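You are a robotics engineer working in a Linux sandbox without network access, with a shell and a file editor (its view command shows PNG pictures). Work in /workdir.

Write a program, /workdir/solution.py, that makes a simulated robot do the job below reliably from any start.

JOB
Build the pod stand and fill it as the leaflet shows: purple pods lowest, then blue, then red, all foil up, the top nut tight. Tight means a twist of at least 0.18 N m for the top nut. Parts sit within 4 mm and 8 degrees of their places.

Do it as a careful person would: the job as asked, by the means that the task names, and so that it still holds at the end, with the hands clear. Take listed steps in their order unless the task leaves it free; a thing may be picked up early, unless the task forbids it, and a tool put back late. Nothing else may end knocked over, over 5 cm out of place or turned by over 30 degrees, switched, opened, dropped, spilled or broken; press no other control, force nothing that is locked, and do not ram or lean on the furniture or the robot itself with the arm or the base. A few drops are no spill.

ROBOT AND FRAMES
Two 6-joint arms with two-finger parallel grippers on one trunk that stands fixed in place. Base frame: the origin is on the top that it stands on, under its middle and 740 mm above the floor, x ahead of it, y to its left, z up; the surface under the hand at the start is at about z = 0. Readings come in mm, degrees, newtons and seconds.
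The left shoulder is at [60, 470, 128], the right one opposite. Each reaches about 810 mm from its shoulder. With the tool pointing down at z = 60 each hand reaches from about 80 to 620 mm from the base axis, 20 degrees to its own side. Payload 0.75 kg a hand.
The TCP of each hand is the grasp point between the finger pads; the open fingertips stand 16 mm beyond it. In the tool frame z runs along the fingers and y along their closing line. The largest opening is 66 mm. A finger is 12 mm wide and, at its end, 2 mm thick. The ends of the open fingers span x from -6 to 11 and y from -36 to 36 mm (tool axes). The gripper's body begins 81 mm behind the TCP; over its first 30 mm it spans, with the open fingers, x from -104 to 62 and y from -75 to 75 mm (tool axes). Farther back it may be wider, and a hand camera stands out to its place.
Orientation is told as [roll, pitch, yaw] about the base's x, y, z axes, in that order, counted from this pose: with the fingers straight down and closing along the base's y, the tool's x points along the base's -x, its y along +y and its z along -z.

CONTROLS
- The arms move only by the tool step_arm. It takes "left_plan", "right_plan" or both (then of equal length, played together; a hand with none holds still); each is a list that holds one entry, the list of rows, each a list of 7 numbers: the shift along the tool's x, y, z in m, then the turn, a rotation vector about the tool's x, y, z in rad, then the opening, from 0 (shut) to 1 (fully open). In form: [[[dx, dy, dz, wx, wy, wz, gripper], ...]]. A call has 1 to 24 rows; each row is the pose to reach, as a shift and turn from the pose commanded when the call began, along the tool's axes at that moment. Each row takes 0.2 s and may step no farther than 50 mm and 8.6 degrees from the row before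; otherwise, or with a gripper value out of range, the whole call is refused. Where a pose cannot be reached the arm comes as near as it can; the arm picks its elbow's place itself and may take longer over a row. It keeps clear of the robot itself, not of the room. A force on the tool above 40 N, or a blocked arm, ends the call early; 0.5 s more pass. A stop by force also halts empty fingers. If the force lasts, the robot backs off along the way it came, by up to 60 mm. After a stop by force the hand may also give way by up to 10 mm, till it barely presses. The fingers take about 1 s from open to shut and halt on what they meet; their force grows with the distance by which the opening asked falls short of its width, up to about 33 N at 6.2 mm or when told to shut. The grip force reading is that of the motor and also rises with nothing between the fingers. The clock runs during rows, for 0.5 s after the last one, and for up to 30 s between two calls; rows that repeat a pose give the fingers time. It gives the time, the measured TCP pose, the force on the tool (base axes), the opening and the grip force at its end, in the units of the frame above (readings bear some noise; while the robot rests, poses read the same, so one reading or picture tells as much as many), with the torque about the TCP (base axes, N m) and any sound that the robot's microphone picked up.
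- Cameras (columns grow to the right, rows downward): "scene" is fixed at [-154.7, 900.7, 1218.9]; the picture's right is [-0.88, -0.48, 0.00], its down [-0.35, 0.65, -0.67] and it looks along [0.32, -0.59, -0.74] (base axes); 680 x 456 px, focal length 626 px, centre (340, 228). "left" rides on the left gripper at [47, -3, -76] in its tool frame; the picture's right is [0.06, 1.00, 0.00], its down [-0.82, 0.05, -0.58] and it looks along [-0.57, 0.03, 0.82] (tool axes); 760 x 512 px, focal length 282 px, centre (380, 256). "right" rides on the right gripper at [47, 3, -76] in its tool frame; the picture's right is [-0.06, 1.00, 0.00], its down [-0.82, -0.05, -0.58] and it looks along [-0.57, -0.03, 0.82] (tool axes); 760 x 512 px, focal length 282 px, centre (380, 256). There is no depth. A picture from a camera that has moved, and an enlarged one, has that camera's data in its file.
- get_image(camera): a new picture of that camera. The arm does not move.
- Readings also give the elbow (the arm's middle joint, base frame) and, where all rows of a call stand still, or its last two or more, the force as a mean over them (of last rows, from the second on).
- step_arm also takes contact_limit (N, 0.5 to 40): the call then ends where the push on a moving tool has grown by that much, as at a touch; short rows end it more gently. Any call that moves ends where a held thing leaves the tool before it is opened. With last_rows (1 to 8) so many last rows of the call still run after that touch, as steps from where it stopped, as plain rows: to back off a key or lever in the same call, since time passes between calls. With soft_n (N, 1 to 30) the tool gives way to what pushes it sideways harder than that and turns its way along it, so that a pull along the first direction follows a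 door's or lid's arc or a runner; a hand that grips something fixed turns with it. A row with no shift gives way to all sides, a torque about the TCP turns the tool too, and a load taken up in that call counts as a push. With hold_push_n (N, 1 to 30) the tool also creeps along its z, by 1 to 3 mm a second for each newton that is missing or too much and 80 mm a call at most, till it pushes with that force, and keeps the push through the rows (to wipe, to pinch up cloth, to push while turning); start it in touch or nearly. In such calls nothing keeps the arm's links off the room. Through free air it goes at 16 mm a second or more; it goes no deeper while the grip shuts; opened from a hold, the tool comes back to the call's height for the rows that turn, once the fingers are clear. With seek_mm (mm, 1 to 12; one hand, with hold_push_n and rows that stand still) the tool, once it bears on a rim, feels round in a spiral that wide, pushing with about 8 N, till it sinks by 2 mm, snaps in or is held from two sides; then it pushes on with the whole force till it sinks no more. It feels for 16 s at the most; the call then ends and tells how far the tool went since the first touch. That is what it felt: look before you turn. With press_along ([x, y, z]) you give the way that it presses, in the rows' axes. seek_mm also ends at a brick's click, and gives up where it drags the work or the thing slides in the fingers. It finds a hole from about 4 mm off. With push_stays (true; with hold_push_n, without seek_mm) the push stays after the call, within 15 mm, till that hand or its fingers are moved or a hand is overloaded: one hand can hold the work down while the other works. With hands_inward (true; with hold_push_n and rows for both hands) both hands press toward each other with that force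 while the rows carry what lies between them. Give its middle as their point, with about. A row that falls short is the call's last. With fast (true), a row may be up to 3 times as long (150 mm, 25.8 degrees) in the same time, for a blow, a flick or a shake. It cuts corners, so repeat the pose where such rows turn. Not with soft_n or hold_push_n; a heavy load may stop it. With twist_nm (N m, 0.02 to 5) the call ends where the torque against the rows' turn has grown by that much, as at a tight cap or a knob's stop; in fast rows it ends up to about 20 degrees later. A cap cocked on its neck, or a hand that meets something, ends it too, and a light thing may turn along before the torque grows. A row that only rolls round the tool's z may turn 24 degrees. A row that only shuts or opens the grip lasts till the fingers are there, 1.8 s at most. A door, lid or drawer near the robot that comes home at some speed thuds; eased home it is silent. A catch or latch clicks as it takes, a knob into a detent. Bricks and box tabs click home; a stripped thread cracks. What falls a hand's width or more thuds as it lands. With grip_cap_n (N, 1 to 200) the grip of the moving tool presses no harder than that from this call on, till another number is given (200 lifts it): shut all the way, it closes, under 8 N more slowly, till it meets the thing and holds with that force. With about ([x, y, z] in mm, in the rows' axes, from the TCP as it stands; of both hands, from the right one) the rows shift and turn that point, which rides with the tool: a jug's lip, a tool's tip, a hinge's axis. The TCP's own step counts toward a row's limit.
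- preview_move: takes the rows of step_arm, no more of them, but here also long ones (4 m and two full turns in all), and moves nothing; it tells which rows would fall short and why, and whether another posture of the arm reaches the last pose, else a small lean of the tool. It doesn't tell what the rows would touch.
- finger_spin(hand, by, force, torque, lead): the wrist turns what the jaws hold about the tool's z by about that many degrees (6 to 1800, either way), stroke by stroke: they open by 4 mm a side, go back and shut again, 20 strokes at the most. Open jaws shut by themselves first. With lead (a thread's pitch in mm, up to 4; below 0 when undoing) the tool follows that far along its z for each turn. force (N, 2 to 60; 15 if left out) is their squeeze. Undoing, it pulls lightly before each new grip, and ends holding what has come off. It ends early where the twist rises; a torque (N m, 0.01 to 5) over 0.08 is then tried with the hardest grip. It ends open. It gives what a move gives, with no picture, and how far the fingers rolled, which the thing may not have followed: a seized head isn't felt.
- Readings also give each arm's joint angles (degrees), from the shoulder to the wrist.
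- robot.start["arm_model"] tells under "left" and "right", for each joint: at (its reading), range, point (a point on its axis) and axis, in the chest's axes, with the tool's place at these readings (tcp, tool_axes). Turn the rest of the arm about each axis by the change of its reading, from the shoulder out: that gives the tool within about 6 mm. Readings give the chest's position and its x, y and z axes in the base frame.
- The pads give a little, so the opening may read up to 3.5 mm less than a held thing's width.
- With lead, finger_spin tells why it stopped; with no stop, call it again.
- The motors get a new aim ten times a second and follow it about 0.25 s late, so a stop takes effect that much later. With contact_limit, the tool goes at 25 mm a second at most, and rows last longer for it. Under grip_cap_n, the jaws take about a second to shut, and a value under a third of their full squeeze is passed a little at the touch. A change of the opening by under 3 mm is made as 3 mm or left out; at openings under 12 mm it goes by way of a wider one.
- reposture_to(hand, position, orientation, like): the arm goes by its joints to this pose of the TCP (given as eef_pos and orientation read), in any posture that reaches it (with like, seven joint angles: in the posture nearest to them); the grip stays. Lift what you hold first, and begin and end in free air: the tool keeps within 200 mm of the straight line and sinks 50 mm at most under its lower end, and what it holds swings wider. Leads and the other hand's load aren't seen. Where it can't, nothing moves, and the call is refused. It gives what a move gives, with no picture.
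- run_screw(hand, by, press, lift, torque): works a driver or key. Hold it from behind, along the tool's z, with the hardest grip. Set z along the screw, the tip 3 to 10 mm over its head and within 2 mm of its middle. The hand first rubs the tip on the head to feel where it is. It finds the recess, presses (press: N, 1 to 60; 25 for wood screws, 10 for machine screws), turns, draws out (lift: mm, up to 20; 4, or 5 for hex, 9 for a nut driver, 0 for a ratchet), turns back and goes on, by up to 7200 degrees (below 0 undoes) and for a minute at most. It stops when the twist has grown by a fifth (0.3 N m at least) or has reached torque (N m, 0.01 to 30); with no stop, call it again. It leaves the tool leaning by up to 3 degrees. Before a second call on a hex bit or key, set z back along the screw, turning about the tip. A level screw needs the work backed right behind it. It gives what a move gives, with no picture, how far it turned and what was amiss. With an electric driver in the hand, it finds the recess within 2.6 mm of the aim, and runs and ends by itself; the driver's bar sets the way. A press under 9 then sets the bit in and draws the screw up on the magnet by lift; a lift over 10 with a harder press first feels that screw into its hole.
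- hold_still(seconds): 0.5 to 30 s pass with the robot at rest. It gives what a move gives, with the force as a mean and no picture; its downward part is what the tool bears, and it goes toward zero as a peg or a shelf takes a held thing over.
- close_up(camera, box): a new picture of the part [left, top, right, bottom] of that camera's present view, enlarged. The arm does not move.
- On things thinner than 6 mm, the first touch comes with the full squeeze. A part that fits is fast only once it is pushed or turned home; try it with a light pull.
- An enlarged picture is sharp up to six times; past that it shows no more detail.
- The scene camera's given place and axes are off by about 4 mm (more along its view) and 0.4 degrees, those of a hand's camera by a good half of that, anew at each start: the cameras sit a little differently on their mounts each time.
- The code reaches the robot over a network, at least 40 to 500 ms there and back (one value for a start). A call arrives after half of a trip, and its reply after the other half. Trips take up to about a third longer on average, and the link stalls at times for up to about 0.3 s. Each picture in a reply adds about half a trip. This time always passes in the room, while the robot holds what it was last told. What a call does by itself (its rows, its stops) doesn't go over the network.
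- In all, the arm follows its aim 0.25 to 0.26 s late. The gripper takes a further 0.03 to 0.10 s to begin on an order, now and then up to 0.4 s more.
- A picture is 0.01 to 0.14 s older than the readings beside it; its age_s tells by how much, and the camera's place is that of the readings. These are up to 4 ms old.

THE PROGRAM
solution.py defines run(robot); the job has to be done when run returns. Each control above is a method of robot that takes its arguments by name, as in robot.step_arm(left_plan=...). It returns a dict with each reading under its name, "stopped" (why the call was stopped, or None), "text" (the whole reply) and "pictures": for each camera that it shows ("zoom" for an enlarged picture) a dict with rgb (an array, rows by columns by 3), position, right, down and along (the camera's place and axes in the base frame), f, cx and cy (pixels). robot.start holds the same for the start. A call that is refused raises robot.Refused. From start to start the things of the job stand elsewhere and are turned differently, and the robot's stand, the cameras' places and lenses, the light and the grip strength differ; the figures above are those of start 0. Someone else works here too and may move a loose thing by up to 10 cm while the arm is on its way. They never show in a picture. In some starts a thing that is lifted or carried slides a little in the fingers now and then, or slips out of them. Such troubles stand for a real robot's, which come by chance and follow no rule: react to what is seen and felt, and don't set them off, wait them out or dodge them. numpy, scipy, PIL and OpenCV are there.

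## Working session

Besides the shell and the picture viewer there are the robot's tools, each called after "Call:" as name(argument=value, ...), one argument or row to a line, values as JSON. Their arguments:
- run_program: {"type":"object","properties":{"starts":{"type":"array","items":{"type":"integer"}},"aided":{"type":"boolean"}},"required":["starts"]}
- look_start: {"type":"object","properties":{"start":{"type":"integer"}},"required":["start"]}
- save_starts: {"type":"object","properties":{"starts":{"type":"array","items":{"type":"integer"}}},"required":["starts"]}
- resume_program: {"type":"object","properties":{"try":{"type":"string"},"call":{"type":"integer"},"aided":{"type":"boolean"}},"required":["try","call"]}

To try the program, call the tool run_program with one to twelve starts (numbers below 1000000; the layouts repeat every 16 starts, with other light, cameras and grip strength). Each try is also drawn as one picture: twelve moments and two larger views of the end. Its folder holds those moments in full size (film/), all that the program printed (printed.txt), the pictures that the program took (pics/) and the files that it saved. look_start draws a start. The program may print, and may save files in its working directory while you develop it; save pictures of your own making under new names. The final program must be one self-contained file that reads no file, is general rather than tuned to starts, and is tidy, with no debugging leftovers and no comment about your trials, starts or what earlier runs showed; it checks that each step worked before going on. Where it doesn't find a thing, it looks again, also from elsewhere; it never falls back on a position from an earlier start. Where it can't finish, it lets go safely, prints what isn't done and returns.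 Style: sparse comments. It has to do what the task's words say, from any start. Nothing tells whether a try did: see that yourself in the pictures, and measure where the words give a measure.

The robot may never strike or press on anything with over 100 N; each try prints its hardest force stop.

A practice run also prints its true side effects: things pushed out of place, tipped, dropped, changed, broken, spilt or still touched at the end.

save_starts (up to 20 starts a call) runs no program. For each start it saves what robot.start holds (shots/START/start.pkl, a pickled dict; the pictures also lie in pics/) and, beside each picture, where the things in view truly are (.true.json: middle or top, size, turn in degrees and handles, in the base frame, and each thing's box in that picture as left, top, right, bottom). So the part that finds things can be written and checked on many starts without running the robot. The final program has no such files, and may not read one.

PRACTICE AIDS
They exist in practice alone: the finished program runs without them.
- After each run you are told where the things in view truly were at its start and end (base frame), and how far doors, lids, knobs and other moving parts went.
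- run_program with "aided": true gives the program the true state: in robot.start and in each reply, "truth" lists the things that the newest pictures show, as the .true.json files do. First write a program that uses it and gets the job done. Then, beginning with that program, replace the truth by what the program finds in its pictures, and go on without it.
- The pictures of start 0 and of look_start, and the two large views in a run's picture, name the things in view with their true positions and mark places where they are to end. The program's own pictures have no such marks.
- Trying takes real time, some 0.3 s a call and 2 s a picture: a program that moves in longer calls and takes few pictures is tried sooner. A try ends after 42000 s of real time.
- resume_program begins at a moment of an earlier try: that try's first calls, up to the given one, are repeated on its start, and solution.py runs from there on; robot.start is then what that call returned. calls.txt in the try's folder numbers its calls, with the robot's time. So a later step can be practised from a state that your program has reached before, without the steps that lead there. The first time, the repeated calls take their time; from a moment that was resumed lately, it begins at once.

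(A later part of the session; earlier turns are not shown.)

```bash
cd /workdir && cat src/10_geom.py src/20_vision.py
```

```text
"""Builds the pod stand and fills it, guided by the two hand cameras.

Lengths are in mm, angles in rad, poses are 4x4 matrices in the base frame.
"""
import cv2
import numpy as np
from scipy.ndimage import gaussian_filter1d
from scipy.spatial import ConvexHull
from scipy.spatial.distance import cdist
from scipy.spatial.transform import Rotation

DEG = np.pi / 180
QUARTER = np.pi / 2
UP = np.array([0.0, 0.0, 1.0])
TOOL_DOWN = np.diag([-1.0, 1.0, -1.0])


class Trouble(Exception):
    """A step did not work."""


# ---------------------------------------------------------------- geometry

def unit(v):
    return v / np.maximum(np.linalg.norm(v, axis=-1, keepdims=True), 1e-12)


def ry(a):
    c, s = np.cos(a), np.sin(a)
    return np.array([[c, 0, s], [0, 1, 0], [-s, 0, c]])


def rz(a):
    c, s = np.cos(a), np.sin(a)
    return np.array([[c, -s, 0], [s, c, 0], [0, 0, 1]])


def turn(vector):
    return cv2.Rodrigues(np.array(vector, float))[0]


def turn_of(R):
    return Rotation.from_matrix(R).as_rotvec()


def pose(p=(0, 0, 0), R=None):
    T = np.eye(4)
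    T[:3, 3] = p
    if R is not None:
        T[:3, :3] = R
    return T


def inverse(T):
    return pose(-T[:3, :3].T @ T[:3, 3], T[:3, :3].T)


def carry(T, points):
    return np.asarray(points, float) @ T[:3, :3].T + T[:3, 3]


def nudged(T, shift=(0, 0, 0), spin=(0, 0, 0)):
    return pose(T[:3, 3] + shift, turn(spin) @ T[:3, :3])


def raised(T, dz):
    return pose(T[:3, 3] + dz * UP, T[:3, :3])


def difference(T, reference):
    return np.r_[T[:3, 3] - reference[:3, 3], turn_of(T[:3, :3] @ reference[:3, :3].T)]


def apart(A, B):
    return float(np.hypot(*(A[:2, 3] - B[:2, 3])))


def wrap(a, period=2 * np.pi):
    return (a + period / 2) % period - period / 2


def yaw_of(T):
    return np.arctan2(T[1, 0] - T[0, 1], T[0, 0] + T[1, 1])


def lean_of(T):
    return np.arccos(np.clip(T[2, 2], -1, 1))


def lie_of(T):
    """The direction in which a thing's axis leans."""
    return np.arctan2(T[1, 2], T[0, 2])


def turned(T, yaw):
    return nudged(T, spin=yaw * UP)


def standing(x, y, z=0.0, yaw=0.0):
    return pose((x, y, z), rz(yaw))


def hand_pose(p, heading, tilt):
    """Fingers close level and point down, leaning by tilt towards the heading."""
    return pose(p, rz(heading) @ ry(-tilt) @ TOOL_DOWN)


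def spread(shift, spin, axes=None):
    """Covariance of a pose from its standard deviations along and about three axes."""
    B = np.kron(np.eye(2), np.eye(3) if axes is None else axes)
    return B @ np.diag(np.r_[np.ones(3) * shift, np.ones(3) * spin] ** 2) @ B.T


# ---------------------------------------------------------------- shapes

class Shape:
    """The edges that a thing shows and the convex solids that hide what is behind it."""

    def __init__(self):
        self.solids, self.corners, self.cones, self.edges = [], [], [], []
        self.table = None
        self.middle, self.radius = np.zeros(3), 0.0

    def hull(self, points):
        points = np.array(points, float)
        planes = np.unique(ConvexHull(points).equations.round(4), axis=0)
        middle = points.mean(0)
        radius = np.linalg.norm(points - middle, axis=1).max()
        self.solids.append((planes[:, :3], -planes[:, 3] - 0.06, middle, radius))
        self.corners.append(points)
        corners = np.vstack(self.corners)
        self.middle = (corners.min(0) + corners.max(0)) / 2
        self.radius = np.linalg.norm(corners - self.middle, axis=1).max()
        return self

    def _edge(self, points, tangents, face_a, face_b, length, crease, colour):
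        n = len(points)
        vectors = [np.broadcast_to(v, (n, 3)) for v in (points, tangents, face_a, face_b)]
        self.edges.append(np.column_stack(vectors + [np.full(n, v) for v in (length, crease, colour)]))

    def _line(self, a, b, face_a, face_b, crease, colour):
        length = np.linalg.norm(b - a)
        n = max(2, int(length / 1.5))
        points = a + (np.arange(1, n + 1) / (n + 1))[:, None] * (b - a)
        self._edge(points, unit(b - a), face_a, face_b, length / n, crease, colour)

    def lathe(self, profile, colour, at=(0, 0), creases=(), skip=()):
        """A round body; the profile (radius, z) runs from the foot up the outside and inwards."""
        profile = np.array(profile, float)
        origin = np.array([at[0], at[1], 0.0])
        along = unit(np.diff(profile, axis=0))
        normals = np.c_[along[:, 1], -along[:, 0]]
        for i in range(1, len(profile) - 1):
            r, z = profile[i]
            if i not in skip and (along[i - 1] @ normals[i] > 0 or i in creases):
                n = int(24 + 2 * r)
                out = ring(1, 0, n)
                a, b = (k[0] * out + k[1] * UP for k in normals[i - 1:i + 1])
                self._edge(origin + ring(r, z, n), np.cross(UP, out), a, b, 2 * np.pi * r / n, i in creases, colour)
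        for (r0, z0), (r1, z1) in zip(profile, profile[1:]):
            if z1 > z0 + (r1 < r0):
                self.hull(origin + np.vstack([ring(r0, z0, 24), ring(r1, z1, 24)]))
            if z1 > z0 + 3.5:
                self.cones.append((origin, r0, z0, r1, z1, colour))
        return self

    def block(self, levels, colour, at=(0, 0), yaw=0.0, creases=()):
        """A four-sided body; levels are (half length, half width, z) from the foot up."""
        T = standing(at[0], at[1], 0, yaw)
        rims = [carry(T, [(a, -b, z), (a, b, z), (-a, b, z), (-a, -b, z)]) for a, b, z in levels]
        sides = [unit(np.cross(np.roll(A, -1, 0) - A, B - A)) for A, B in zip(rims, rims[1:])]
        faces = [np.tile(-UP, (4, 1))] + sides + [np.tile(UP, (4, 1))]
        for k in range(4):
            self._line(rims[0][k], rims[1][k], sides[0][k], sides[0][k - 1], False, colour)
            for i, rim in enumerate(rims):
                self._line(rim[k - 1], rim[k], faces[i][k - 1], faces[i + 1][k - 1], i in creases, colour)
        return self.hull(np.vstack(rims))

    def square_hole(self, half, z, face):
        for k in range(4):
            a, b = carry(standing(0, 0, z, k * QUARTER), [(half, -half, 0), (half, half, 0)])
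            self._line(a, b, face, face, True, PLAIN)
        return self

    def outline(self, eye):
        """Rows of (point, tangent, outward direction, length, colour) that can be seen from eye."""
        if self.table is None:
            self.table = np.vstack(self.edges)
        t = self.table
        front_a, front_b = (((eye - t[:, :3]) * t[:, k:k + 3]).sum(1) > 0 for k in (6, 9))
        rim = front_a != front_b
        rows = np.column_stack([t[:, :6], t[:, 6:9] + t[:, 9:12], t[:, 12], np.where(rim, t[:, 14], PLAIN)])
        rows = [rows[rim | (front_a & (t[:, 13] > 0))]]
        for origin, r0, z0, r1, z1, colour in self.cones:
            v = eye - origin
            k = (r0 + (r1 - r0) * (v[2] - z0) / (z1 - z0)) / max(np.hypot(v[0], v[1]), 1e-6)
            n = int((z1 - z0) / 1.5)
            for side in (-1, 1) if abs(k) < 1 else ():
                out = rz(np.arctan2(v[1], v[0]) + side * np.arccos(k))[:, 0]
                a, b = origin + r0 * out + z0 * UP, origin + r1 * out + z1 * UP
                points = a + (np.arange(1, n + 1) / (n + 1))[:, None] * (b - a)
                rows.append(np.column_stack([points, np.tile(np.r_[unit(b - a), out, 1.5, colour], (n, 1))]))
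        rows = np.vstack(rows)
        rays = unit(rows[:, :3] - eye)
        aside = unit(np.cross(rays, rows[:, 3:6]))
        beyond = rows[:, :3] + aside * np.sign((aside * rows[:, 6:9]).sum(1))[:, None] * 2 + 100 * rays
        hidden, backed = self.hides(eye, np.vstack([rows[:, :3], beyond])).reshape(2, -1)
        rows[backed, 10] = PLAIN
        return rows[~hidden]

    def hides(self, eye, points):
        hidden = np.zeros(len(points), bool)
        rays = points - eye
        directions = unit(rays)
        for normals, offsets, middle, radius in self.solids:
            w = middle - eye
            near = np.flatnonzero((w @ w - (directions @ w) ** 2 < radius ** 2) & ~hidden)
            if len(near):
                rate = rays[near] @ normals.T
                t = (offsets - normals @ eye) / np.where(np.abs(rate) < 1e-9, 1e-9, rate)
                hidden[near] = np.where(rate < 0, t, 0).max(1) < np.where(rate >= 0, t, 1).min(1)
        return hidden


class Assembly:
    """Several things that are fitted to a picture as one."""

    def __init__(self, members):
        self.shape, self.members = self, members
        middles = np.array([carry(T, shape.middle) for shape, T in members])
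        self.middle = middles.mean(0)
        self.radius = (np.linalg.norm(middles - self.middle, axis=1) + [shape.radius for shape, _ in members]).max()

    def outline(self, eye):
        parts = []
        for shape, T in self.members:
            rows = shape.outline(carry(inverse(T), eye))
            turned = [rows[:, k:k + 3] @ T[:3, :3].T for k in (3, 6)]
            parts.append(np.column_stack([carry(T, rows[:, :3]), *turned, rows[:, 9:]]))
        rows = np.vstack(parts)
        for shape, T in self.members:
            rows = rows[~shape.hides(carry(inverse(T), eye), carry(inverse(T), rows[:, :3]))]
        return rows


def ring(radius, z, n):
    a = (np.arange(n) + 0.5) * 2 * np.pi / n
    return np.c_[radius * np.cos(a), radius * np.sin(a), np.full(n, float(z))]


PLAIN, PURPLE, BLUE, RED, GREEN, WOOD, BRASS, DARK = range(8)
CUPS = [48 * rz(k * QUARTER)[:, 0] for k in range(4)]


def with_peg(shape, z):
    return shape.block([(7, 7, z), (7, 7, z + 28.5), (5.6, 5.6, z + 30)], PLAIN, creases=(1, 2))


def pod_shape(colour):
    return Shape().lathe([(0, 0), (14.45, 0), (17.5, 26.7), (19, 26.7), (19, 27.4), (0, 27.4)], colour)


def tier_shape():
    shape = Shape().lathe([(0, 0), (16, 0), (16, 14), (0, 14)], GREEN).square_hole(7.2, 14, UP)
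    cup = [(0, 0.3), (19, 0.3), (19.9, 2.6), (19.9, 13.3), (19, 14.1), (17, 14.1), (16.35, 13.3), (16.35, 4)]
    for k, at in enumerate(CUPS):
        shape.lathe(cup, GREEN, at, creases=(6,))
        shape.block([(8, 7, 0.7), (8, 7, 8.3)], GREEN, at * 22 / 48, k * QUARTER)
    return shape


def post_body():
    return Shape().lathe([(0, 0), (14, 0), (14, 44), (0, 44)], WOOD).square_hole(7.3, 0, -UP)


def top_post_shape():
    shape = post_body().lathe([(0, 44), (4.8, 44), (4.8, 59), (0, 59)], BRASS)
    return shape.lathe([(0, 59), (3.8, 59), (3.8, 72.3), (3.1, 73), (0, 73)], PLAIN)


class Kind:
    def __init__(self, name, colour, count, shape, drums, sections, square=False):
        self.name, self.colour, self.count, self.shape, self.square = name, colour, count, shape, square
        self.drums = np.array(drums, float)  # upright cylinders (x, y, radius, top) that enclose it
        self.sections = [(z, [(0, 0, r)] if r else self.drums[:, :3]) for z, r in sections]
        self.height = self.drums[:, 3].max()
        self.radius = (np.hypot(self.drums[:, 0], self.drums[:, 1]) + self.drums[:, 2]).max()
        self.core = self.drums[0, 3] / 2 * UP
        self.steady = (33 if colour in (PURPLE, BLUE, RED) else 15) * DEG  # let go at less lean, it rocks upright
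        # the shares of its outline that a true fit bears out at least, and that a false fit does not reach
        self.fair, self.convincing = (0.45, 0.6) if colour == BRASS or len(drums) > 2 else (0.6, 0.88)

    def resting(self, R, point):
        """The pose with this turn in which the thing's core is above a point and its lowest part level with it."""
        lowest = (np.vstack(self.shape.corners) @ R[2]).min()
        return pose(np.r_[(point - R @ self.core)[:2], point[2] - lowest], R)


PODS = [Kind(name + " pod", colour, 4, pod_shape(colour), [(0, 0, 19, 27)], [(2, 14), (27, 19)])
        for name, colour in (("purple", PURPLE), ("blue", BLUE), ("red", RED))]
BASE = Kind("base", DARK, 1, with_peg(Shape().lathe([(0, 0), (68, 0), (68, 13), (65, 16), (0, 16)], DARK), 16),
            [(0, 0, 68, 16), (0, 0, 10, 46)], [(10, 68)], True)
TIER = Kind("tier", GREEN, 3, tier_shape(), [(0, 0, 16, 14)] + [(c[0], c[1], 20, 14) for c in CUPS], [(8, None)], True)
POST = Kind("post", WOOD, 2, with_peg(post_body(), 44), [(0, 0, 14, 44), (0, 0, 10, 74)], [(2, 14), (34, 14)], True)
TOP_POST = Kind("top post", WOOD, 1, top_post_shape(), [(0, 0, 14, 44), (0, 0, 5, 73)], [(2, 14), (34, 14)])
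LID = Kind("lid", GREEN, 1, Shape().lathe([(0, 0), (68, 0), (68, 3.5), (16, 3.5), (16, 16.5), (5.5, 17), (5.5, 0)],
                                          GREEN, creases=(5,)), [(0, 0, 68, 3), (0, 0, 16, 17)], [(2, 68)])
NUT = Kind("nut", BRASS, 1, Shape().lathe([(0, 0), (9, 0), (9, 12.4), (13.9, 12.4), (13.9, 22.7), (9.8, 25.7), (0, 25.7)],
                                          BRASS), [(0, 0, 14, 26)], [(2, 9), (18, 14)])
SOCKET = Kind("socket", WOOD, 0, Shape().lathe([(0, 0), (14, 0), (14, 3)], WOOD).square_hole(7.3, 0, -UP),
              [(0, 0, 14, 3)], [], True)
KINDS = [BASE, TIER, LID, POST, TOP_POST, NUT] + PODS


def finger_shape(width):
    """Both fingers and their carriages in the tool frame, a little oversize."""
    blade = [(x * a, y, z) for x in (-1, 1) for a, y, z in
             ((8, 0, 17.5), (8, 4, 17.5), (16, 25, -25), (19, 0, -58), (19, 37, -58))]
    carriage = [(x, y, z) for x in (-30, 30) for y in (0, 50) for z in (-50, -81)]
    shape = Shape()
    for side in (-1, 1):
        for points in (blade, carriage):
            shape.hull((np.array(points) + (0, width / 2 + 0.5, 0)) * (1, side, 1))
    return shape


# ---------------------------------------------------------------- vision

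# hue, its tolerance, least saturation and least chroma, once the table has been made white
PAINTS = {PURPLE: (272, 24, 0.10, 0.07), BLUE: (216, 22, 0.12, 0.10), RED: (0, 14, 0.16, 0.13),
          GREEN: (148, 35, 0.11, 0.03), WOOD: (29, 11, 0.24, 0.07), BRASS: (44, 9, 0.40, 0.12)}
EDGE_MIX = np.array([[0.33, 0.34, 0.33], [1.0, -1.0, 0.0], [-0.45, -0.45, 0.9]], np.float32).T
TABLE = (30, 660, -570, 600)


def table_colour(rgb):
    pixels = rgb[::4, ::4].reshape(-1, 3).astype(np.float32)
    light = pixels.sum(1)
    pale = pixels.min(1) > 0.55 * pixels.max(1)
    chosen = pale & (light >= np.percentile(light, 60))
    return np.median(pixels[chosen] if chosen.any() else pixels, 0)


class Fit:
    """Where a thing was seen: good is the share of its visible outline that the picture bears out."""

    def __init__(self, kind, T, eye, cov=None, good=0.0, seen=0.0, size=0.0):
        self.kind, self.T, self.eye, self.cov = kind, T, eye, cov
        self.good, self.seen, self.size = good, seen, size


class View:
    """One picture with the pose of its camera and the fingers that stand before it."""

    def __init__(self, picture, white):
        self.f, self.centre = picture["f"], np.array([picture["cx"], picture["cy"]])
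        axes = np.array([picture[k] for k in ("right", "down", "along")]).T
        self.T = self.told = pose(picture["position"], Rotation.from_matrix(axes).as_matrix())
        self.rgb = picture["rgb"]
        self.white = white
        self.size = np.array(self.rgb.shape[1::-1])
        self.arm = self.q = None
        self.fingers, self.fits = [], []
        self.cache = {}

    def layer(self, key):
        if key not in self.cache:
            self.cache[key] = self._make(key)
        return self.cache[key]

    def _make(self, key):
        if key == "edges":
            return (self.rgb / self.white).astype(np.float32) @ EDGE_MIX
        if key == "hsv":
            smooth = cv2.GaussianBlur((self.rgb / self.white).astype(np.float32), (0, 0), 1.0)
            return cv2.cvtColor(smooth, cv2.COLOR_RGB2HSV)
        h, s, v = np.moveaxis(self.layer("hsv"), 2, 0)
        if key == DARK:
            return ((v < 0.56) & (s * v < 0.09)).astype(np.float32)
        hue, tolerance, saturation, chroma = PAINTS[key]
        return ((np.abs(wrap(h - hue, 360)) < tolerance) & (s > saturation) & (s * v > chroma)).astype(np.float32)

    def project(self, points):
        q = carry(inverse(self.T), points)
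        return self.f * q[..., :2] / np.maximum(q[..., 2:], 1.0) + self.centre, q[..., 2]

    def on_level(self, uv, z):
        ray = self.T[:3, :3] @ np.r_[(uv - self.centre) / self.f, 1]
        return self.T[:3, 3] + ray * (z - self.T[2, 3]) / min(ray[2], -1e-3)

    def shows(self, points, others=()):
        uv, depth = self.project(points)
        shown = (depth > 15) & (uv > 4).all(1) & (uv < self.size - 4).all(1)
        for shape, T in self.fingers + list(others):
            back = inverse(T)
            shown[shown] = ~shape.hides(carry(back, self.T[:3, 3]), carry(back, points[shown]))
        return shown

    def edges_near(self, uv, normal, colours, reach, coarse):
        """Along each normal: offset and strength of the best edge, and how well its colour agrees."""
        step, blur = max(0.5, reach / 16), max(1.0, reach / 7)
        n = int((reach + 3 * blur + 2) / step)
        offsets = np.arange(-n, n + 1) * step
        line = uv[:, None] + offsets[:, None] * normal[:, None]
        beside = 1.2 * blur * normal[:, None, ::-1] * (1, -1)
        profile = sum(sample(self.layer("edges"), line + k * beside) for k in (-1, 0, 1)) / 3
        slope = np.linalg.norm(gaussian_filter1d(profile, blur / step, axis=1, order=1), axis=2) * blur / step
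        light = gaussian_filter1d(profile[..., 0], 2 * blur / step, axis=1)
        strength = slope / (0.25 + light)
        agreement = np.full(slope.shape, 0.5, np.float32)
        gap = int(round(2.2 * blur / step))
        for colour in set(colours) - {PLAIN}:
            rows = colours == colour
            paint = gaussian_filter1d(sample(self.layer(colour), line[rows]), blur / step, axis=1)
            inside, outside = np.roll(paint, gap, 1), np.roll(paint, -gap, 1)
            agreement[rows] = inside * (1 - 0.6 * outside)
            if coarse and colour != DARK:
                strength[rows] += 0.5 * np.maximum(-np.gradient(paint, axis=1), 0) * blur / step
        slope = strength if coarse else slope
        peak = (slope >= np.roll(slope, 1, 1)) & (slope > np.roll(slope, -1, 1)) & (np.abs(offsets) <= reach)
        score = peak * np.sqrt(strength) * (0.12 + agreement) ** (1 + coarse) * np.exp(-0.8 * (offsets / reach) ** 2)
        k, i = np.arange(len(uv)), score.argmax(1).clip(1, 2 * n - 1)
        a, b, c = slope[k, i - 1], slope[k, i], slope[k, i + 1]
        offset = offsets[i] + step * np.clip(0.5 * (a - c) / np.minimum(a - 2 * b + c, -1e-9), -1, 1)
        return offset, np.where(peak[k, i], strength[k, i], 0), agreement[k, i]

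    def in_front(self, kind, T, others):
        eye = self.T[:3, 3]
        ray = carry(T, kind.shape.middle) - eye
        width = np.arcsin(min(1, 1.3 * kind.shape.radius / np.linalg.norm(ray)))
        for shape, S in others:
            other = carry(S, shape.middle) - eye
            if np.arccos(np.clip(unit(ray) @ unit(other), -1, 1)) < width + np.arcsin(
                    min(1, shape.radius / np.linalg.norm(other))):
                yield shape, S

    def fit(self, kind, guess, prior, within, others=(), start=None):
        """Lays the outline of a thing onto the picture's edges, searching within so many mm of the guess."""
        others = list(self.in_front(kind, guess, others))
        eye, stiffness, T = self.T[:3, 3], np.linalg.inv(prior), guess if start is None else start
        scale = self.f / np.linalg.norm(carry(T, kind.shape.middle) - eye)
        finest = max(1.6, 0.6 * scale)
        reach = max(within * scale, finest)
        for _ in range(20):
            coarse = reach > 1.6 * finest
            rows = kind.shape.outline(carry(inverse(T), eye))
            points = carry(T, rows[:, :3])
            shown = self.shows(points, others)
            if shown.sum() < 10:
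                return Fit(kind, T, self.T)
            seen = rows[shown, 9].sum() / rows[:, 9].sum()
            rows, points = rows[shown], points[shown]
            uv, depth = self.project(points)
            tangent, outward = (self.project(points + 0.01 * rows[:, k:k + 3] @ T[:3, :3].T)[0] - uv for k in (3, 6))
            normal = unit(tangent)[:, ::-1] * (1, -1)
            normal[(normal * outward).sum(1) < 0] *= -1
            pixels = np.linalg.norm(tangent, axis=1) * 100 * rows[:, 9]
            offset, strength, agreement = self.edges_near(uv, normal, rows[:, 10].astype(int), reach, coarse)
            weight = np.minimum(pixels / 3, 1.5) * np.minimum(strength / 0.08, 1) ** 2
            weight *= (0.05 + agreement ** 2 if coarse else np.minimum(0.2 + 2 * agreement, 1)) / max(0.5, reach / 3) ** 2
            weight *= np.where(points[:, 2] < 2.5, 0.4, 1)
            push = np.c_[normal, -(normal * (uv - self.centre)).sum(1) / self.f] @ self.T[:3, :3].T
            push *= (self.f / depth)[:, None]
            J = np.c_[push, np.cross(points - T[:3, 3], push)]
            pull, change = stiffness @ difference(T, guess), np.zeros(6)
            for width in (1.0, 0.8, 0.6) if coarse else (1.0, 0.6, 0.4):
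                w = weight / (1 + ((offset - J @ change) / (width * reach)) ** 2) ** 2
                H = J.T @ (J * w[:, None]) + stiffness
                change = np.linalg.solve(H, J.T @ (w * offset) - pull)
            T = nudged(T, change[:3], change[3:])
            if np.percentile(np.abs(J @ change), 90) < (0.2 if reach > finest else 0.1) * reach:
                if reach == finest:
                    break
                reach = max(0.62 * reach, finest)
        borne_out = (np.abs(offset - J @ change) < 0.6 * finest) & (strength > 0.015) & (agreement > 0.2)
        return Fit(kind, T, self.T, np.linalg.inv(H), pixels[borne_out].sum() / pixels.sum(), seen, pixels.sum())

    def fit_well(self, kind, guess, prior, within, others=(), tries=7):
        """The best of several fits that begin at different likely poses."""
        changes = np.random.default_rng(0).normal(size=(tries, 6)) @ np.linalg.cholesky(prior).T
        fits = [self.fit(kind, guess, prior, within, others, nudged(guess, d[:3], d[3:]))
                for d in changes * np.r_[0, [0.7] * (tries - 1)][:, None]]
        return max(fits, key=lambda fit: fit.good - 0.004 * squared(difference(fit.T, guess), prior))

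    def fit_near_or_far(self, kind, guess, near, far, within, others=()):
        """A fit under the narrow prior or, if that is not convincing, a clearly better one under the wide prior."""
        fit = self.fit_well(kind, guess, near, within, others)
        if fit.good < kind.convincing:
            wide = self.fit_well(kind, guess, far, within + 1, others, 25)
            if wide.good > fit.good + 0.1 and wide.seen > 0.7 * fit.seen:
                return wide
        return fit

    def fit_any_yaw(self, kind, guess, prior, within, others=()):
        fits = [self.fit(kind, turned(guess, yaw), prior, within, others)
                for yaw in np.arange(0, 90, 18) * DEG]
        return max(fits, key=lambda fit: fit.good)

    def shows_bare(self, kind, T, others):
        """Whether the picture shows nothing of a thing where it ought to."""
        middles = kind.drums * (1, 1, 0, 0.3)
        points = carry(T, np.vstack([ring(0.7 * r, z, 8) + (x, y, 0) for (x, y, _, z), r in zip(middles, kind.drums[:, 2])]))
        shown = self.shows(points, others)
        uv, depth = self.project(points[shown])
        if shown.mean() < 0.7 or depth.max() > 480:
            return False
        return sample(self.layer(kind.colour), uv[None]).mean() < 0.12 and np.median(sample(self.layer("hsv"), uv[None])[..., 2]) > 0.4

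    def uncovered(self, others):
        """Mask of the pixels that neither the fingers nor the given things cover."""
        mask = np.ones(self.rgb.shape[:2], np.float32)
        for shape, T in self.fingers + list(others):
            for corners in shape.corners:
                uv, depth = self.project(carry(T, corners))
                if (depth > 3).sum() > 2:
                    cv2.fillConvexPoly(mask, cv2.convexHull(uv[depth > 3].clip(-2e4, 2e4).astype(np.int32)), 0)
        return mask

    def footprints(self, kind, mask):
        """Poses on the table at which the cross-sections of a standing thing show its colour."""
        step = 3
        x, y = np.meshgrid(np.arange(TABLE[0] - 60, TABLE[1] + 60, step), np.arange(TABLE[2] - 30, TABLE[3] + 60, step),
                           indexing="ij")
        u, v = np.mgrid[-84:85:step, -84:85:step] if kind.radius > 30 else np.mgrid[-33:34:step, -33:34:step]
        yaws = np.arange(0, 90, 7.5) * DEG if kind is TIER else [0.0]
        scores = np.zeros((len(yaws),) + x.shape)
        for z, discs in kind.sections:
            uv, depth = self.project(np.dstack([x, y, np.full(x.shape, z)]))
            shown = sample(mask, uv, cv2.BORDER_CONSTANT) * (depth > 30) * (depth < 480)
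            paint = sample(self.layer(kind.colour), uv) * shown
            for score, yaw in zip(scores, yaws):
                distance = np.min([np.hypot(u - c[0], v - c[1]) - r
                                   for *at, r in discs for c in [rz(yaw)[:2, :2] @ at]], 0)
                for weight, zone in ((1, distance < 0), (-1 if kind.radius > 30 else -0.3, np.abs(distance - 9) < 5)):
                    kernel = (zone / zone.sum()).astype(np.float32)
                    painted, visible = (cv2.filter2D(a.astype(np.float32), -1, kernel) for a in (paint, shown))
                    score += weight * painted / np.maximum(visible, 0.6) / len(kind.sections)
        best, which = scores.max(0) * on_table(x, y), scores.argmax(0)
        for _ in range(kind.count + 3):
            i = np.unravel_index(best.argmax(), best.shape)
            if best[i] < 0.42:
                break
            yield standing(x[i], y[i], 0, yaws[which[i]])
            best[np.hypot(x - x[i], y - y[i]) < max(1.2 * kind.radius, 26)] = 0

    def find(self, slack, others=()):
        """All the things that stand on the table; slack is the doubt about its height in mm."""
        prior = spread((15, 15, slack), (0.3 * DEG * slack, 0.3 * DEG * slack, 10 * DEG))
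        mask, fits = self.uncovered(others), []
        for kind in KINDS:
            for guess in self.footprints(kind, mask):
                fit = self.fit(kind, guess, prior, 7, others)
                if kind in (BASE, POST) and fit.good > 0.4:
                    fit = self.fit_any_yaw(kind, fit.T, prior, 2.5, others)
                if fit.good > 0.68 and fit.seen > 0.55 and fit.size > 45:
                    fits.append(fit)
        kept = []
        for fit in sorted(fits, key=lambda fit: -fit.good):
            if all(apart(fit.T, other.T) > 24 for other in kept):
                kept.append(fit)
        return kept

    def patches(self, colour, others):
        """Middles and areas of the patches of a colour that the given things do not account for."""
        paint = self.layer(colour) * cv2.erode(self.uncovered(others), np.ones((5, 5)))
        for step, size in ((cv2.MORPH_OPEN, 3), (cv2.MORPH_CLOSE, 7)):
            paint = cv2.morphologyEx(paint, step, np.ones((size, size)))
        _, _, stats, middles = cv2.connectedComponentsWithStats(paint.astype(np.uint8))
        return sorted(zip(middles[1:], stats[1:, cv2.CC_STAT_AREA]), key=lambda patch: -patch[1])[:8]

    def find_fallen(self, kind, known, stand):
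        """The best fit of a thing in any posture, on the table or on the stand, or None."""
        flat = kind.radius > 30
        area = (kind.drums[:, 2] ** 2).sum() * np.pi if flat else 2 * kind.drums[0, 2] * kind.drums[0, 3]
        levels = [0.0] + sorted({round(thing.T[2, 3] + thing.kind.drums[0, 3]) for thing in stand})
        fits = []
        for middle, pixels in self.patches(kind.colour, outlines(t for t in known if t.kind.colour == kind.colour)):
            for z in levels:
                point = self.on_level(middle, z + (7 if flat else 15))
                depth = self.project(point)[1]
                if not (40 < depth < 430 and 0.25 < pixels * (depth / self.f) ** 2 / area < 3.5):
                    continue
                if not (np.hypot(*(point - stand[0].T[:3, 3])[:2]) < 80 if z else on_table(*point[:2])):
                    continue
                leans = ((0, 20) if z else (0, 180)) if flat else (0, 35, 85, 180) if z else (0, 85, 180)
                prior = spread((10, 10, 8 if z else 2), np.array([12, 12, 20] if z else [7, 7, 20]) * DEG)
                for lean in leans:
                    for lie in range(0, 360, 30) if lean % 180 else range(0, 90, 18) if kind.square else [0]:
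                        guess = kind.resting(rz(lie * DEG) @ ry(lean * DEG), np.r_[point[:2], z])
                        fits.append(self.fit(kind, guess, prior, 8, outlines(known)))
        fits = [fit for fit in fits if fit.good > kind.fair + 0.08 and fit.seen > 0.4 and fit.size > 90]
        return max(fits, key=lambda fit: fit.good + 0.1 * fit.seen, default=None)


def outlines(things):
    return [(thing.kind.shape, thing.T) for thing in things]


def squared(d, cov):
    return d @ np.linalg.solve(cov, d)


def sample(image, uv, border=cv2.BORDER_REPLICATE):
    x, y = (np.ascontiguousarray(uv[..., k] - 0.5, np.float32) for k in (0, 1))
    return cv2.remap(image, x, y, cv2.INTER_LINEAR, borderMode=border)


def on_table(x, y):
    x0, x1, y0, y1 = TABLE
    return (x0 < x) & (x < x1) & (y0 < y) & (y < y1) & ((x < 580) | (y > -90)) & (np.hypot(x - 60, abs(y) - 470) > 100)
```

```bash
cd /workdir && cat src/30_arm.py src/40_world.py
```

```text
# ---------------------------------------------------------------- arms

UPPER, FORE, HAND, BEND = 305.94, 300.0, 199.7, 11.31 * DEG
JOINT_RANGE = np.array([(-168, 168), (-100, 66), (10, 168), (-168, 168), (20, 120), (-168, 168)]) * DEG
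OPEN = 66.0
# how far the joint zeros, the foot's place and lean and the camera's mount may be from what is read
ERROR_SPREAD = np.r_[np.array([0.5, 0.5, 0.5, 3, 3, 3]) * DEG, 7, 7, 3, 0.3 * DEG, 0.3 * DEG, 3, 3, 3, [0.3 * DEG] * 3]


def tool_of(q):
    fore = rz(q[0]) @ ry(q[1] + q[2])
    R = fore @ rz(q[3]) @ ry(q[4]) @ rz(q[5])
    return pose(UPPER * (rz(q[0]) @ ry(q[1] + BEND))[:, 2] + FORE * fore[:, 2] + HAND * R[:, 2], R)


def joints_of(T):
    wrist = T[:3, 3] - HAND * T[:3, 2]
    d = np.linalg.norm(wrist)
    lean = np.arctan2(np.hypot(wrist[0], wrist[1]), wrist[2])
    a, b = (np.arccos(np.clip((u * u + d * d - v * v) / (2 * u * d), -1, 1)) for u, v in ((UPPER, FORE), (FORE, UPPER)))
    swing = np.arctan2(wrist[1], wrist[0])
    M = (rz(swing) @ ry(lean + b)).T @ T[:3, :3]
    return np.array([swing, lean - a - BEND, a + b + BEND, np.arctan2(M[1, 2], M[0, 2]),
                     np.arccos(np.clip(M[2, 2], -1, 1)), np.arctan2(M[2, 1], -M[2, 0])]) if a > 0 else None


class Friction:
    """Learns by how much each motor's aim has to lead its joint."""

    def __init__(self):
        self.extra = np.zeros((6, 2))  # added to the sag and to the drag
        self.cov = np.tile(np.eye(2) * (0.15 * DEG) ** 2, (6, 1, 1))

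    def band(self, q):
        T = tool_of(q)
        out = rz(q[0])[:, 0]
        load = (UPPER * np.sin(q[1] + BEND) + out @ (2 * T[:3, 3] - HAND * T[:3, 2])) / 1070
        sag = np.array([0, -1.05 * load, -0.57, 0, -0.45 * out @ T[:3, 2], 0]) * DEG
        drag = np.array([0.25, 0.7 * max(load, 0.3), 0.42, 0.12, 0.13, 0.25]) * DEG
        return sag + self.extra[:, 0], np.maximum(drag + self.extra[:, 1], 0.03 * DEG)

    def learn(self, before, q, aim, side):
        sag, drag = self.band(q)
        surprise = aim - q - sag - side * drag
        travel = min(np.abs(q - before).max() / (20 * DEG), 1)
        for j in np.flatnonzero((np.abs(side) > 0.99) & (((q - before) * side > 0.3 * DEG) | (surprise * side > 0))):
            P = self.cov[j] + np.diag([0.02 + 0.06 * travel, 0.015]) ** 2 * DEG ** 2
            h = np.array([1, side[j]])
            gain = P @ h / (h @ P @ h + ((0.09 if j < 3 else 0.18) * DEG) ** 2)
            self.extra[j] = np.clip(self.extra[j] + gain * surprise[j], -0.7 * DEG, 0.7 * DEG)
            self.cov[j] = P - np.outer(gain, h @ P)


class Interrupted(Trouble):
    """The robot ended a move early."""


class Arm:
    def __init__(self, robot, side):
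        self.robot, self.side = robot, side
        self.sign = 1 if side == "left" else -1
        self.shoulder = pose((60, 470 * self.sign, 128))
        self.errors = np.zeros(len(ERROR_SPREAD))
        self.friction = Friction()
        self.opening = OPEN
        self.held = self.grip = self.grasp = self.aim = None
        self.attempts = 0  # to seat the held thing
        self.note(robot.start)
        picture = robot.start["pictures"][side]
        self.white = table_colour(picture["rgb"])
        self.mount = inverse(self.shoulder @ tool_of(self.q)) @ View(picture, self.white).told

    def note(self, reply):
        self.reply = reply
        R = Rotation.from_euler("xyz", self.reading("orientation"), degrees=True).as_matrix() @ TOOL_DOWN
        self.q = joints_of(inverse(self.shoulder) @ pose(self.reading("eef_pos"), R))
        self.width = float(self.reading("grip_width"))

    def reading(self, name):
        return np.array(self.reply[f"{self.side}_{name}"], float)

    def foot(self, errors):
        return nudged(self.shoulder, errors[6:9], (errors[9], errors[10], 0))

    def tool(self, q=None, errors=None):
        """Where the tool truly is at these joint readings."""
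        q, errors = self.q if q is None else q, self.errors if errors is None else errors
        return self.foot(errors) @ tool_of(q + errors[:6])

    def camera(self, q, errors):
        return self.tool(q, errors) @ self.mount @ pose(errors[11:14], turn(errors[14:17]))

    def joints(self, T):
        q = joints_of(inverse(self.foot(self.errors)) @ T)
        if q is not None:
            q = q - self.errors[:6]
            if (JOINT_RANGE[:, 0] < q).all() and (q < JOINT_RANGE[:, 1]).all():
                return q

    def load(self):
        """Where the held thing is."""
        return self.tool() @ self.grasp

    def look(self, towards=None, zoom=1.0):
        """A picture, enlarged around a point if one is given."""
        if towards is None:
            picture = self.robot.get_image(camera=self.side)["pictures"][self.side]
        else:
            whole = View(self.robot.start["pictures"][self.side], self.white)
            whole.T = self.camera(self.q, self.errors)
            half = whole.size / zoom / 2
            middle = np.clip(whole.project(towards)[0], half, whole.size - half)
            box = [int(round(v)) for v in np.r_[middle - half, middle + half]]
            picture = self.robot.close_up(camera=self.side, box=box)["pictures"]["zoom"]
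        view = View(picture, self.white)
        view.arm = self
        view.q = self.q = joints_of(inverse(self.shoulder) @ view.told @ inverse(self.mount))
        view.T = self.camera(self.q, self.errors)
        view.fingers = [(finger_shape(self.width), self.tool())]
        return view

    def anchor(self):
        """Gives the motors a known aim at the place where the arm is."""
        aim = self.q + self.friction.band(self.q)[0]
        T = self.shoulder @ tool_of(aim)
        angles = Rotation.from_matrix(T[:3, :3] @ TOOL_DOWN).as_euler("xyz", degrees=True)
        try:
            self.note(self.robot.reposture_to(hand=self.side, position=T[:3, 3].tolist(), orientation=angles.tolist(),
                                              like=self.reading("joint angles").tolist()))
        except self.robot.Refused:
            aim = self.q
        self.aim = aim

    def play(self, aims, **options):
        back = inverse(tool_of(self.aim))
        steps = [back @ tool_of(aim) for aim in aims]
        rows = [np.r_[T[:3, 3] / 1000, turn_of(T[:3, :3]), self.opening / OPEN].tolist() for T in steps]
        try:
            self.note(self.robot.step_arm(**{self.side + "_plan": [rows]}, **options))
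        except self.robot.Refused as refusal:
            self.aim = None
            raise Trouble(f"a move was refused: {refusal}")
        self.aim = aims[-1]
        if self.reply["stopped"] or "out of reach" in self.reply["text"]:
            self.aim = None
            raise Interrupted(self.reply["stopped"] or "a pose is out of reach")

    def follow(self, path, stride=34.0, touching=False, **options):
        """Eases through a list of joint positions, at most stride mm a row."""
        fine = [self.q]
        for q in path:
            fine += list(np.linspace(fine[-1], q, 2 + int(np.abs(q - fine[-1]).max() / (3 * DEG)))[1:])
        tools = [tool_of(q) for q in fine]
        steps = np.array([difference(B, A) for A, B in zip(tools, tools[1:])])
        rows = np.maximum(np.linalg.norm(steps[:, :3], axis=1) / stride,
                          np.linalg.norm(steps[:, 3:], axis=1) / min(stride * 0.5 * DEG, 6.3 * DEG))
        along = np.r_[0, np.cumsum(rows + 1e-9)]
        bounds = np.linspace(0, along[-1], 2 + int(along[-1] / 20))
        for begin, end in zip(bounds, bounds[1:]):
            n = int(np.ceil(end - begin))
            shares = np.r_[0.5, np.ones(n - 1), 0.5] if n > 1 else np.ones(1)
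            marks = begin + (end - begin) * np.cumsum(shares) / shares.sum()
            stations = [np.array([np.interp(m, along, c) for c in np.transpose(fine)]) for m in marks]
            self.lead(stations, touching, **options)

    def lead(self, stations, touching=False, **options):
        """One row for each station, with the motors aimed ahead by what weight and friction take."""
        if any(q is None for q in stations):
            raise Trouble("a pose is out of reach")
        if self.aim is None:
            self.anchor()
        before = last = self.q
        sag, drag = self.friction.band(last)
        side = np.clip((self.aim - last - sag) / drag, -1, 1)
        aims = []
        for q in stations:
            side = np.clip(side + (q - last) / (np.array([3, 3, 4, 15, 15, 25]) * 0.01 * DEG), -1, 1)
            sag, drag = self.friction.band(q)
            aims.append(q + sag + 0.95 * side * drag)
            last = q
        self.play(aims + aims[-1:], **options)
        if not touching:
            self.friction.learn(before, self.q, self.aim, side)

    def line(self, T, start=None):
        """Joint positions along the straight way to a tool pose, or None where it is out of reach."""
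        start = self.tool() if start is None else start
        d = difference(T, start)
        n = 1 + int(max(np.linalg.norm(d[:3]) / 8, np.linalg.norm(d[3:]) / (4 * DEG)))
        path = [self.joints(nudged(start, d[:3] * k / n, d[3:] * k / n)) for k in range(1, n + 1)]
        return None if any(q is None for q in path) else path

    def glide(self, T, stride=16.0, start=None, **options):
        path = self.line(T, start)
        if path is None:
            raise Trouble("a pose is out of reach")
        self.follow(path, stride, **options)

    def settle(self, T, within=0.6, tries=5):
        for _ in range(tries):
            d = difference(T, self.tool()) / (1, 1, 1.5, 1.2 * DEG, 1.2 * DEG, 1.2 * DEG)
            if max(np.linalg.norm(d[:3]), np.linalg.norm(d[3:])) < within:
                break
            self.glide(T, 8.0)

    def set_fingers(self, opening, force=200):
        if self.aim is None:
            self.anchor()
        self.opening = min(opening, OPEN)
        self.play([self.aim] * 2, grip_cap_n=force)


# ---------------------------------------------------------------- calibration

def group_sightings(views, within):
    """Sorts the fits of all views into things; returns the things and rows of (view, thing, fit)."""
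    things, rows = [], []
    for k, fit in sorted(((k, fit) for k, view in enumerate(views) for fit in view.fits), key=lambda row: -row[1].size):
        seen = views[k].T @ inverse(fit.eye) @ fit.T
        alike = [(apart(seen, thing.T), i) for i, thing in enumerate(things)
                 if thing.kind.colour == fit.kind.colour and abs(thing.kind.height - fit.kind.height) < 5]
        distance, i = min(alike, default=(np.inf, 0))
        if distance > within:
            i = len(things)
            things.append(Thing(fit.kind, level(seen), fit.size))
        if things[i].kind is fit.kind:
            rows.append((k, i, fit))
    return things, rows


def adjust(arms, views, within):
    """Finds the arms' errors and the things' places that best explain all the views together."""
    things, rows = group_sightings(views, within)
    n = len(ERROR_SPREAD)
    jitter = np.r_[[0.4] * 3, [0.08 * DEG] * 3]
    prior = np.r_[np.tile(ERROR_SPREAD, 2), np.tile(jitter, len(views)), np.tile((300, 300, 3), len(things))]
    x = np.zeros(len(prior))
    x[:2 * n] = np.concatenate([arm.errors for arm in arms])
    first_thing = 2 * n + 6 * len(views)
    for looseness in (8, 8, 4, 2, 1, 0.5, 0.3, 0.3):
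        H, g, cameras = np.diag(prior ** -2), -x / prior ** 2, []
        for k, view in enumerate(views):
            own = arms.index(view.arm) * n + np.arange(n)
            shake = 2 * n + 6 * k + np.arange(6)
            C = view.arm.camera(view.q, x[own])
            rates = np.array([difference(view.arm.camera(view.q, x[own] + d), C) for d in np.eye(n) * 1e-5]).T * 1e5
            cameras.append((nudged(C, x[shake[:3]], x[shake[3:]]), np.c_[rates, np.eye(6)], np.r_[own, shake]))
        for k, i, fit in rows:
            C, rates, columns = cameras[k]
            place = first_thing + 3 * i + np.arange(3)
            seen = C @ inverse(fit.eye) @ fit.T
            T = nudged(things[i].T, (*x[place[:2]], 0), UP * x[place[2]])
            r = difference(seen, matched(fit.kind, T, seen))
            lever = np.eye(6)
            lever[:3, 3:] = np.cross(np.eye(3), seen[:3, 3] - C[:3, 3]).T
            J = np.c_[lever @ rates, -np.eye(6)[:, [0, 1, 5]]]
            yaw_doubt = {TIER: 0.4, POST: 3, BASE: 3}.get(fit.kind, 300) * DEG
            W = np.linalg.inv(2 * fit.cov + spread(looseness, (1.5 * DEG, 1.5 * DEG, yaw_doubt + looseness * 0.3 * DEG)))
            W /= 1 + (r @ W @ r / 12) ** 2 if looseness < 8 else 1 + r @ W @ r / 60
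            columns = np.r_[columns, place]
            H[np.ix_(columns, columns)] += J.T @ W @ J
            g[columns] -= J.T @ W @ r
        x += np.linalg.solve(H, g)
    for a, arm in enumerate(arms):
        arm.errors = x[a * n:(a + 1) * n]
    for view in views:
        view.T = view.arm.camera(view.q, view.arm.errors)
        view.fingers = [(finger_shape(OPEN), view.arm.tool(view.q))]
    cov = np.linalg.inv(H)
    return [cov[a * n:(a + 1) * n, a * n:(a + 1) * n] for a in range(2)]


# ---------------------------------------------------------------- the room

# tool poses (x, y, z, heading, tilt) of the right arm that show its half of the table; mirrored for the left
LOOKOUTS = [(330, -100, 200, 60, 28), (440, -110, 200, 15, 25), (390, -230, 200, -30, 8), (420, -390, 210, 5, 12),
            (300, -250, 200, 100, 10), (250, -120, 190, 115, 22), (350, -150, 170, 50, -2), (270, -290, 215, 30, -22),
            (380, -410, 195, -40, -20), (290, -420, 220, -20, -24), (150, -210, 260, 5, -20)]
PARKED = (300, -400, 230, 15, -10)
RAIL_ENDS = np.array([(0, 64, -89, 46), (0, -64, -89, 46)], float)  # the robot keeps these farther from its body
FIXED = np.array([(0, 0, 55, 900)] + [(705, y, 42, 110) for y in range(110, 540, 35)], float)


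def lookout(arm, x, y, z, heading, tilt):
    return arm.joints(hand_pose((x, -arm.sign * y, z), -arm.sign * heading * DEG, tilt * DEG))


def hand_balls(width):
    """Balls (x, y, z, radius) that cover the hand, in the tool frame."""
    z = np.linspace(16, -58, 9)
    across, thick = (np.interp(-z, (-16, 25, 58), v) for v in ((6, 14, 17), (2, 22, 34)))
    fingers = [np.c_[a * across + 2, side * (width / 2 + b * thick), z, 0 * z]
               for a in (-1, 0, 1) for b in (0, 1) for side in (-1, 1)]
    rail = [(x, y, -89, 17) for x in (-11, 11) for y in np.linspace(-64, 64, 8)]
    sliders = [(x, side * (width / 2 + y), -69, 15) for x in (-10, 10) for y in (8, 24) for side in (-1, 1)]
    cameras = [(48, 0, -84, 20), (28, 0, -88, 18), (-45, 0, -128, 24), (-80, -13, -121, 32), (-80, 13, -121, 32)]
    return np.vstack(fingers + [rail, sliders, cameras, [(0, 0, z, 43) for z in (-118, -145, -172, -HAND)]])


def thing_balls(kind):
    rims = [ring(r - 3, z, int(6 + r / 2)) + (x, y, 0) for x, y, r, top in kind.drums for z in (3, top - 3)]
    points = np.vstack(rims + [[(x, y, 3) for x, y in kind.drums[:, :2]], ring(kind.radius / 2, 3, 12)])
    return np.c_[points, np.full(len(points), 3.0)]


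def moved_balls(T, balls):
    return np.c_[carry(T, balls[:, :3]), balls[:, 3]]


def link_balls(arm, q):
    """Balls along the forearm and the upper arm."""
    foot, (swing, shoulder, elbow) = arm.foot(arm.errors), (q + arm.errors[:6])[:3]
    knee, bend, fore = ((rz(swing) @ ry(a))[:, 2] for a in (shoulder, shoulder + BEND, shoulder + elbow))
    points = [UPPER * bend + s * fore for s in np.linspace(FORE - 50, 0, 5)] + [s * knee for s in np.linspace(300, 0, 6)]
    return np.c_[carry(foot, points), np.full(len(points), 38.0)]


def gap_to_drums(balls, drums):
    side = np.hypot(balls[:, :1] - drums[:, 0], balls[:, 1:2] - drums[:, 1]) - drums[:, 2]
    above = balls[:, 2:3] - drums[:, 3]
    outside = np.hypot(np.maximum(side, 0), np.maximum(above, 0))
    return (outside + np.minimum(np.maximum(side, above), 0) - balls[:, 3:]).min(initial=np.inf)


def gap_to_balls(balls, others):
    return (cdist(balls[:, :3], others[:, :3]) - balls[:, 3:] - others[:, 3]).min()


def gap_to_room(balls):
    x, y, z, r = balls.T
    leaflet = np.maximum.reduce([0.9 * (568 - x) + 0.42 * z, y + 45, z - 290])
    return min((np.minimum(leaflet, y + 606) - r).min(), gap_to_drums(balls, FIXED))


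def span(a, b):
    """The length of a joint move, with the wrist counting less."""
    return np.abs((b - a) / (1.5, 1.5, 1.5, 5, 4, 6)).max()


def detour(arm, goal, clear):
    """Grows trees of clear moves from both ends until they meet; returns the way, or None."""
    def grow(tree, target):
        path = min(tree, key=lambda path: span(path[-1], target))
        for q in np.linspace(path[-1], target, 2 + int(span(path[-1], target) / (6 * DEG)))[1:]:
            if not clear(path[-1], q):
                break
            path = path + [q]
            tree.append(path)
        return path

    rng, trees = np.random.default_rng(0), ([[arm.q]], [[goal]])
    for n in range(1500):
        place, heading, tilt = rng.uniform((120, -480, 80), (560, 480, 380)), rng.uniform(0, 360), rng.uniform(-20, 45)
        target = arm.joints(hand_pose(place, heading * DEG, tilt * DEG))
        if target is None:
            continue
        first = grow(trees[n % 2], target)
        second = grow(trees[1 - n % 2], first[-1])
        if span(first[-1], second[-1]) < 1e-6:
            path, way = second + first[::-1] if n % 2 else first + second[::-1], []
            while len(path) > 1:
                path = path[next((k for k in range(len(path) - 1, 1, -1) if clear(path[0], path[k])), 1):]
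                way.append(path[0])
            return way


class Thing:
    def __init__(self, kind, T, size=0.0):
        self.kind, self.T, self.size = kind, T, size

    def stands(self):
        return lean_of(self.T) < 6 * DEG and self.T[2, 3] < 6

    def drums(self):
        if lean_of(self.T) < 20 * DEG:
            drums = self.kind.drums
            return np.c_[carry(self.T, drums[:, :3] * (1, 1, 0))[:, :2], drums[:, 2], drums[:, 3] + self.T[2, 3]]
        balls = moved_balls(self.T, thing_balls(self.kind))
        return np.c_[balls[:, :2], np.full(len(balls), 6), balls[:, 2] + 3]


def level(T, z=0.0):
    return standing(T[0, 3], T[1, 3], z, yaw_of(T))


def grounded(T, cov):
    """The likeliest pose near T that stands flat on the table."""
    known = [2, 3, 4]
    change = cov[:, known] @ np.linalg.solve(cov[np.ix_(known, known)] + np.diag([0.3, 1e-5, 1e-5]),
                                             difference(level(T), T)[known])
    return level(nudged(T, change[:3], change[3:]))


def matched(kind, T, like):
    """Of the poses that look the same as T, the one nearest to like."""
    yaw = yaw_of(inverse(T) @ like)
    return T @ standing(0, 0, 0, yaw - wrap(yaw, QUARTER) if kind.square else yaw)


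class Bench:
    """The two arms and what is known of the things on the table."""

    def __init__(self, robot):
        self.robot = robot
        self.arms = [Arm(robot, "left"), Arm(robot, "right")]
        self.loose, self.built = [], []
        self.last_seen = {}
        self.tried = []  # the grips tried since the stand last grew

    def other(self, arm):
        return self.arms[arm is self.arms[0]]

    def room(self, arm, width=None, without=(), load=None, floor=0.0, alone=False):
        """A function that tells how far the arm keeps from everything at given joint positions."""
        own = hand_balls(max(arm.width, arm.opening) if width is None else width)
        if load:
            own = np.vstack([own, moved_balls(load[1], thing_balls(load[0]))])
        drums = np.vstack([np.zeros((0, 4))] + [t.drums() for t in self.loose + self.built if t not in without])
        other = self.other(arm)
        other_at = lookout(other, *PARKED) if alone else other.q
        partner = np.vstack([link_balls(other, other_at), moved_balls(other.tool(other_at), hand_balls(OPEN))[::3]])
        feet = np.array([(*a.shoulder[:2, 3], r, top) for a in self.arms for r, top in ((108, 25), (90, 165))])

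        def clearance(q):
            H = arm.tool(q)
            hand, links = moved_balls(H, own), link_balls(arm, q)
            both = np.vstack([hand, links[:5]])
            solid = hand if floor else hand[hand[:, 3] > 5]
            return min(gap_to_drums(both, drums), gap_to_room(both), gap_to_drums(hand, feet),
                       gap_to_drums(moved_balls(H, RAIL_ENDS), feet[1::2]),
                       gap_to_balls(both, partner) - 20, gap_to_balls(hand, links[6:]),
                       (solid[:, 2] - solid[:, 3]).min() - floor, 3 * (links[5, 1] + 566) if arm.sign < 0 else np.inf)
        return clearance

    def route(self, arm, goal):
        """Joint positions that lead to the goal well clear of everything."""
        clearance = self.room(arm, load=arm.held and (arm.held.kind, arm.grasp), floor=28)
        ends = [(arm.tool(q)[:3, 3], clearance(q) - 2) for q in (arm.q, goal)]

        def clear(a, b, margin=25):
            for q in np.linspace(a, b, 2 + int(span(a, b) / DEG))[1:]:
                p = arm.tool(q)[:3, 3]
                if clearance(q) < min(margin, *(gap + margin * np.linalg.norm(p - end) / 100 for end, gap in ends)):
                    return False
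            return True

        def above(q, dz):
            T = raised(arm.tool(q), dz)
            inward = unit((arm.shoulder - T)[:3, 3] * (1, 1, 0))
            options = (arm.joints(nudged(T, inward * d)) for d in (0, 30, 60, 100))
            return next((option for option in options if option is not None), q)

        def ways():
            yield [goal]
            for dz in (40, 80, 130, 180):
                start, middle, end = (above(q, dz) for q in (arm.q, (arm.q + goal) / 2, goal))
                yield from ([middle, goal], [start, goal], [end, goal], [start, end, goal])

        way = next((way for way in ways() if all(map(clear, [arm.q] + way, way))), None)
        way = way or detour(arm, goal, clear) or detour(arm, goal, lambda a, b: clear(a, b, 15))
        if not way:
            raise Trouble("there is no clear way for the arm")
        return way

    def go(self, arm, goal, stride=34.0):
        if goal is None:
            raise Trouble("a pose is out of reach")
        for _ in range(3):
            for q in self.route(arm, goal):
                arm.follow([q], stride)
            if np.abs(arm.q - goal).max() < 2.5 * DEG:
                return
            arm.aim = None
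        raise Trouble("the arm did not get where it was sent")

    def park(self, arm):
        goal = lookout(arm, *PARKED)
        if np.abs(arm.q - goal).max() > 8 * DEG:
            self.go(arm, goal)

    def survey(self):
        """Looks over the table with both hands, learning the arms' errors and where the things are."""
        views = []
        for arm in self.arms:
            self.park(self.other(arm))
            for spot in LOOKOUTS:
                self.go(arm, lookout(arm, *spot))
                views.append(arm.look())
        for slack, rounds in ((15, (50, 20)), (6, (12,))):
            for view in views:
                view.fits = view.find(slack)
            for within in rounds:
                adjust(self.arms, views, within)
        for view in views:
            self.take_in(view, view.fits)

    def forget(self, thing):
        self.last_seen[thing.kind] = carry(thing.T, thing.kind.core)
        if thing in self.loose:
            self.loose.remove(thing)

    def take_in(self, view, fits):
        """Brings the list of loose things up to date with what a view shows."""
        found = []
        for fit in fits:
            T = grounded(view.T @ inverse(fit.eye) @ fit.T, fit.cov)
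            if self.built and (fit.kind is BASE or apart(T, self.built[0].T) < 60):
                if fit.kind is BASE and len(self.built) == 1 and apart(T, self.built[0].T) > 6:
                    self.built[0].T = T
                continue
            same = min(self.loose, key=lambda thing: apart(T, thing.T), default=None)
            doubt = np.clip(3000 / fit.size, 8, 30)
            if same is None or apart(T, same.T) > max(doubt, 25):
                same = Thing(fit.kind, T)
                self.loose.append(same)
            if fit.size > 0.7 * same.size or apart(T, same.T) > doubt:
                same.kind, same.T, same.size = fit.kind, T, fit.size
            found.append(same)
        everything = self.loose + self.built
        for thing in [t for t in self.loose if t not in found]:
            if view.shows_bare(thing.kind, thing.T, outlines(t for t in everything if t is not thing)):
                self.forget(thing)
```

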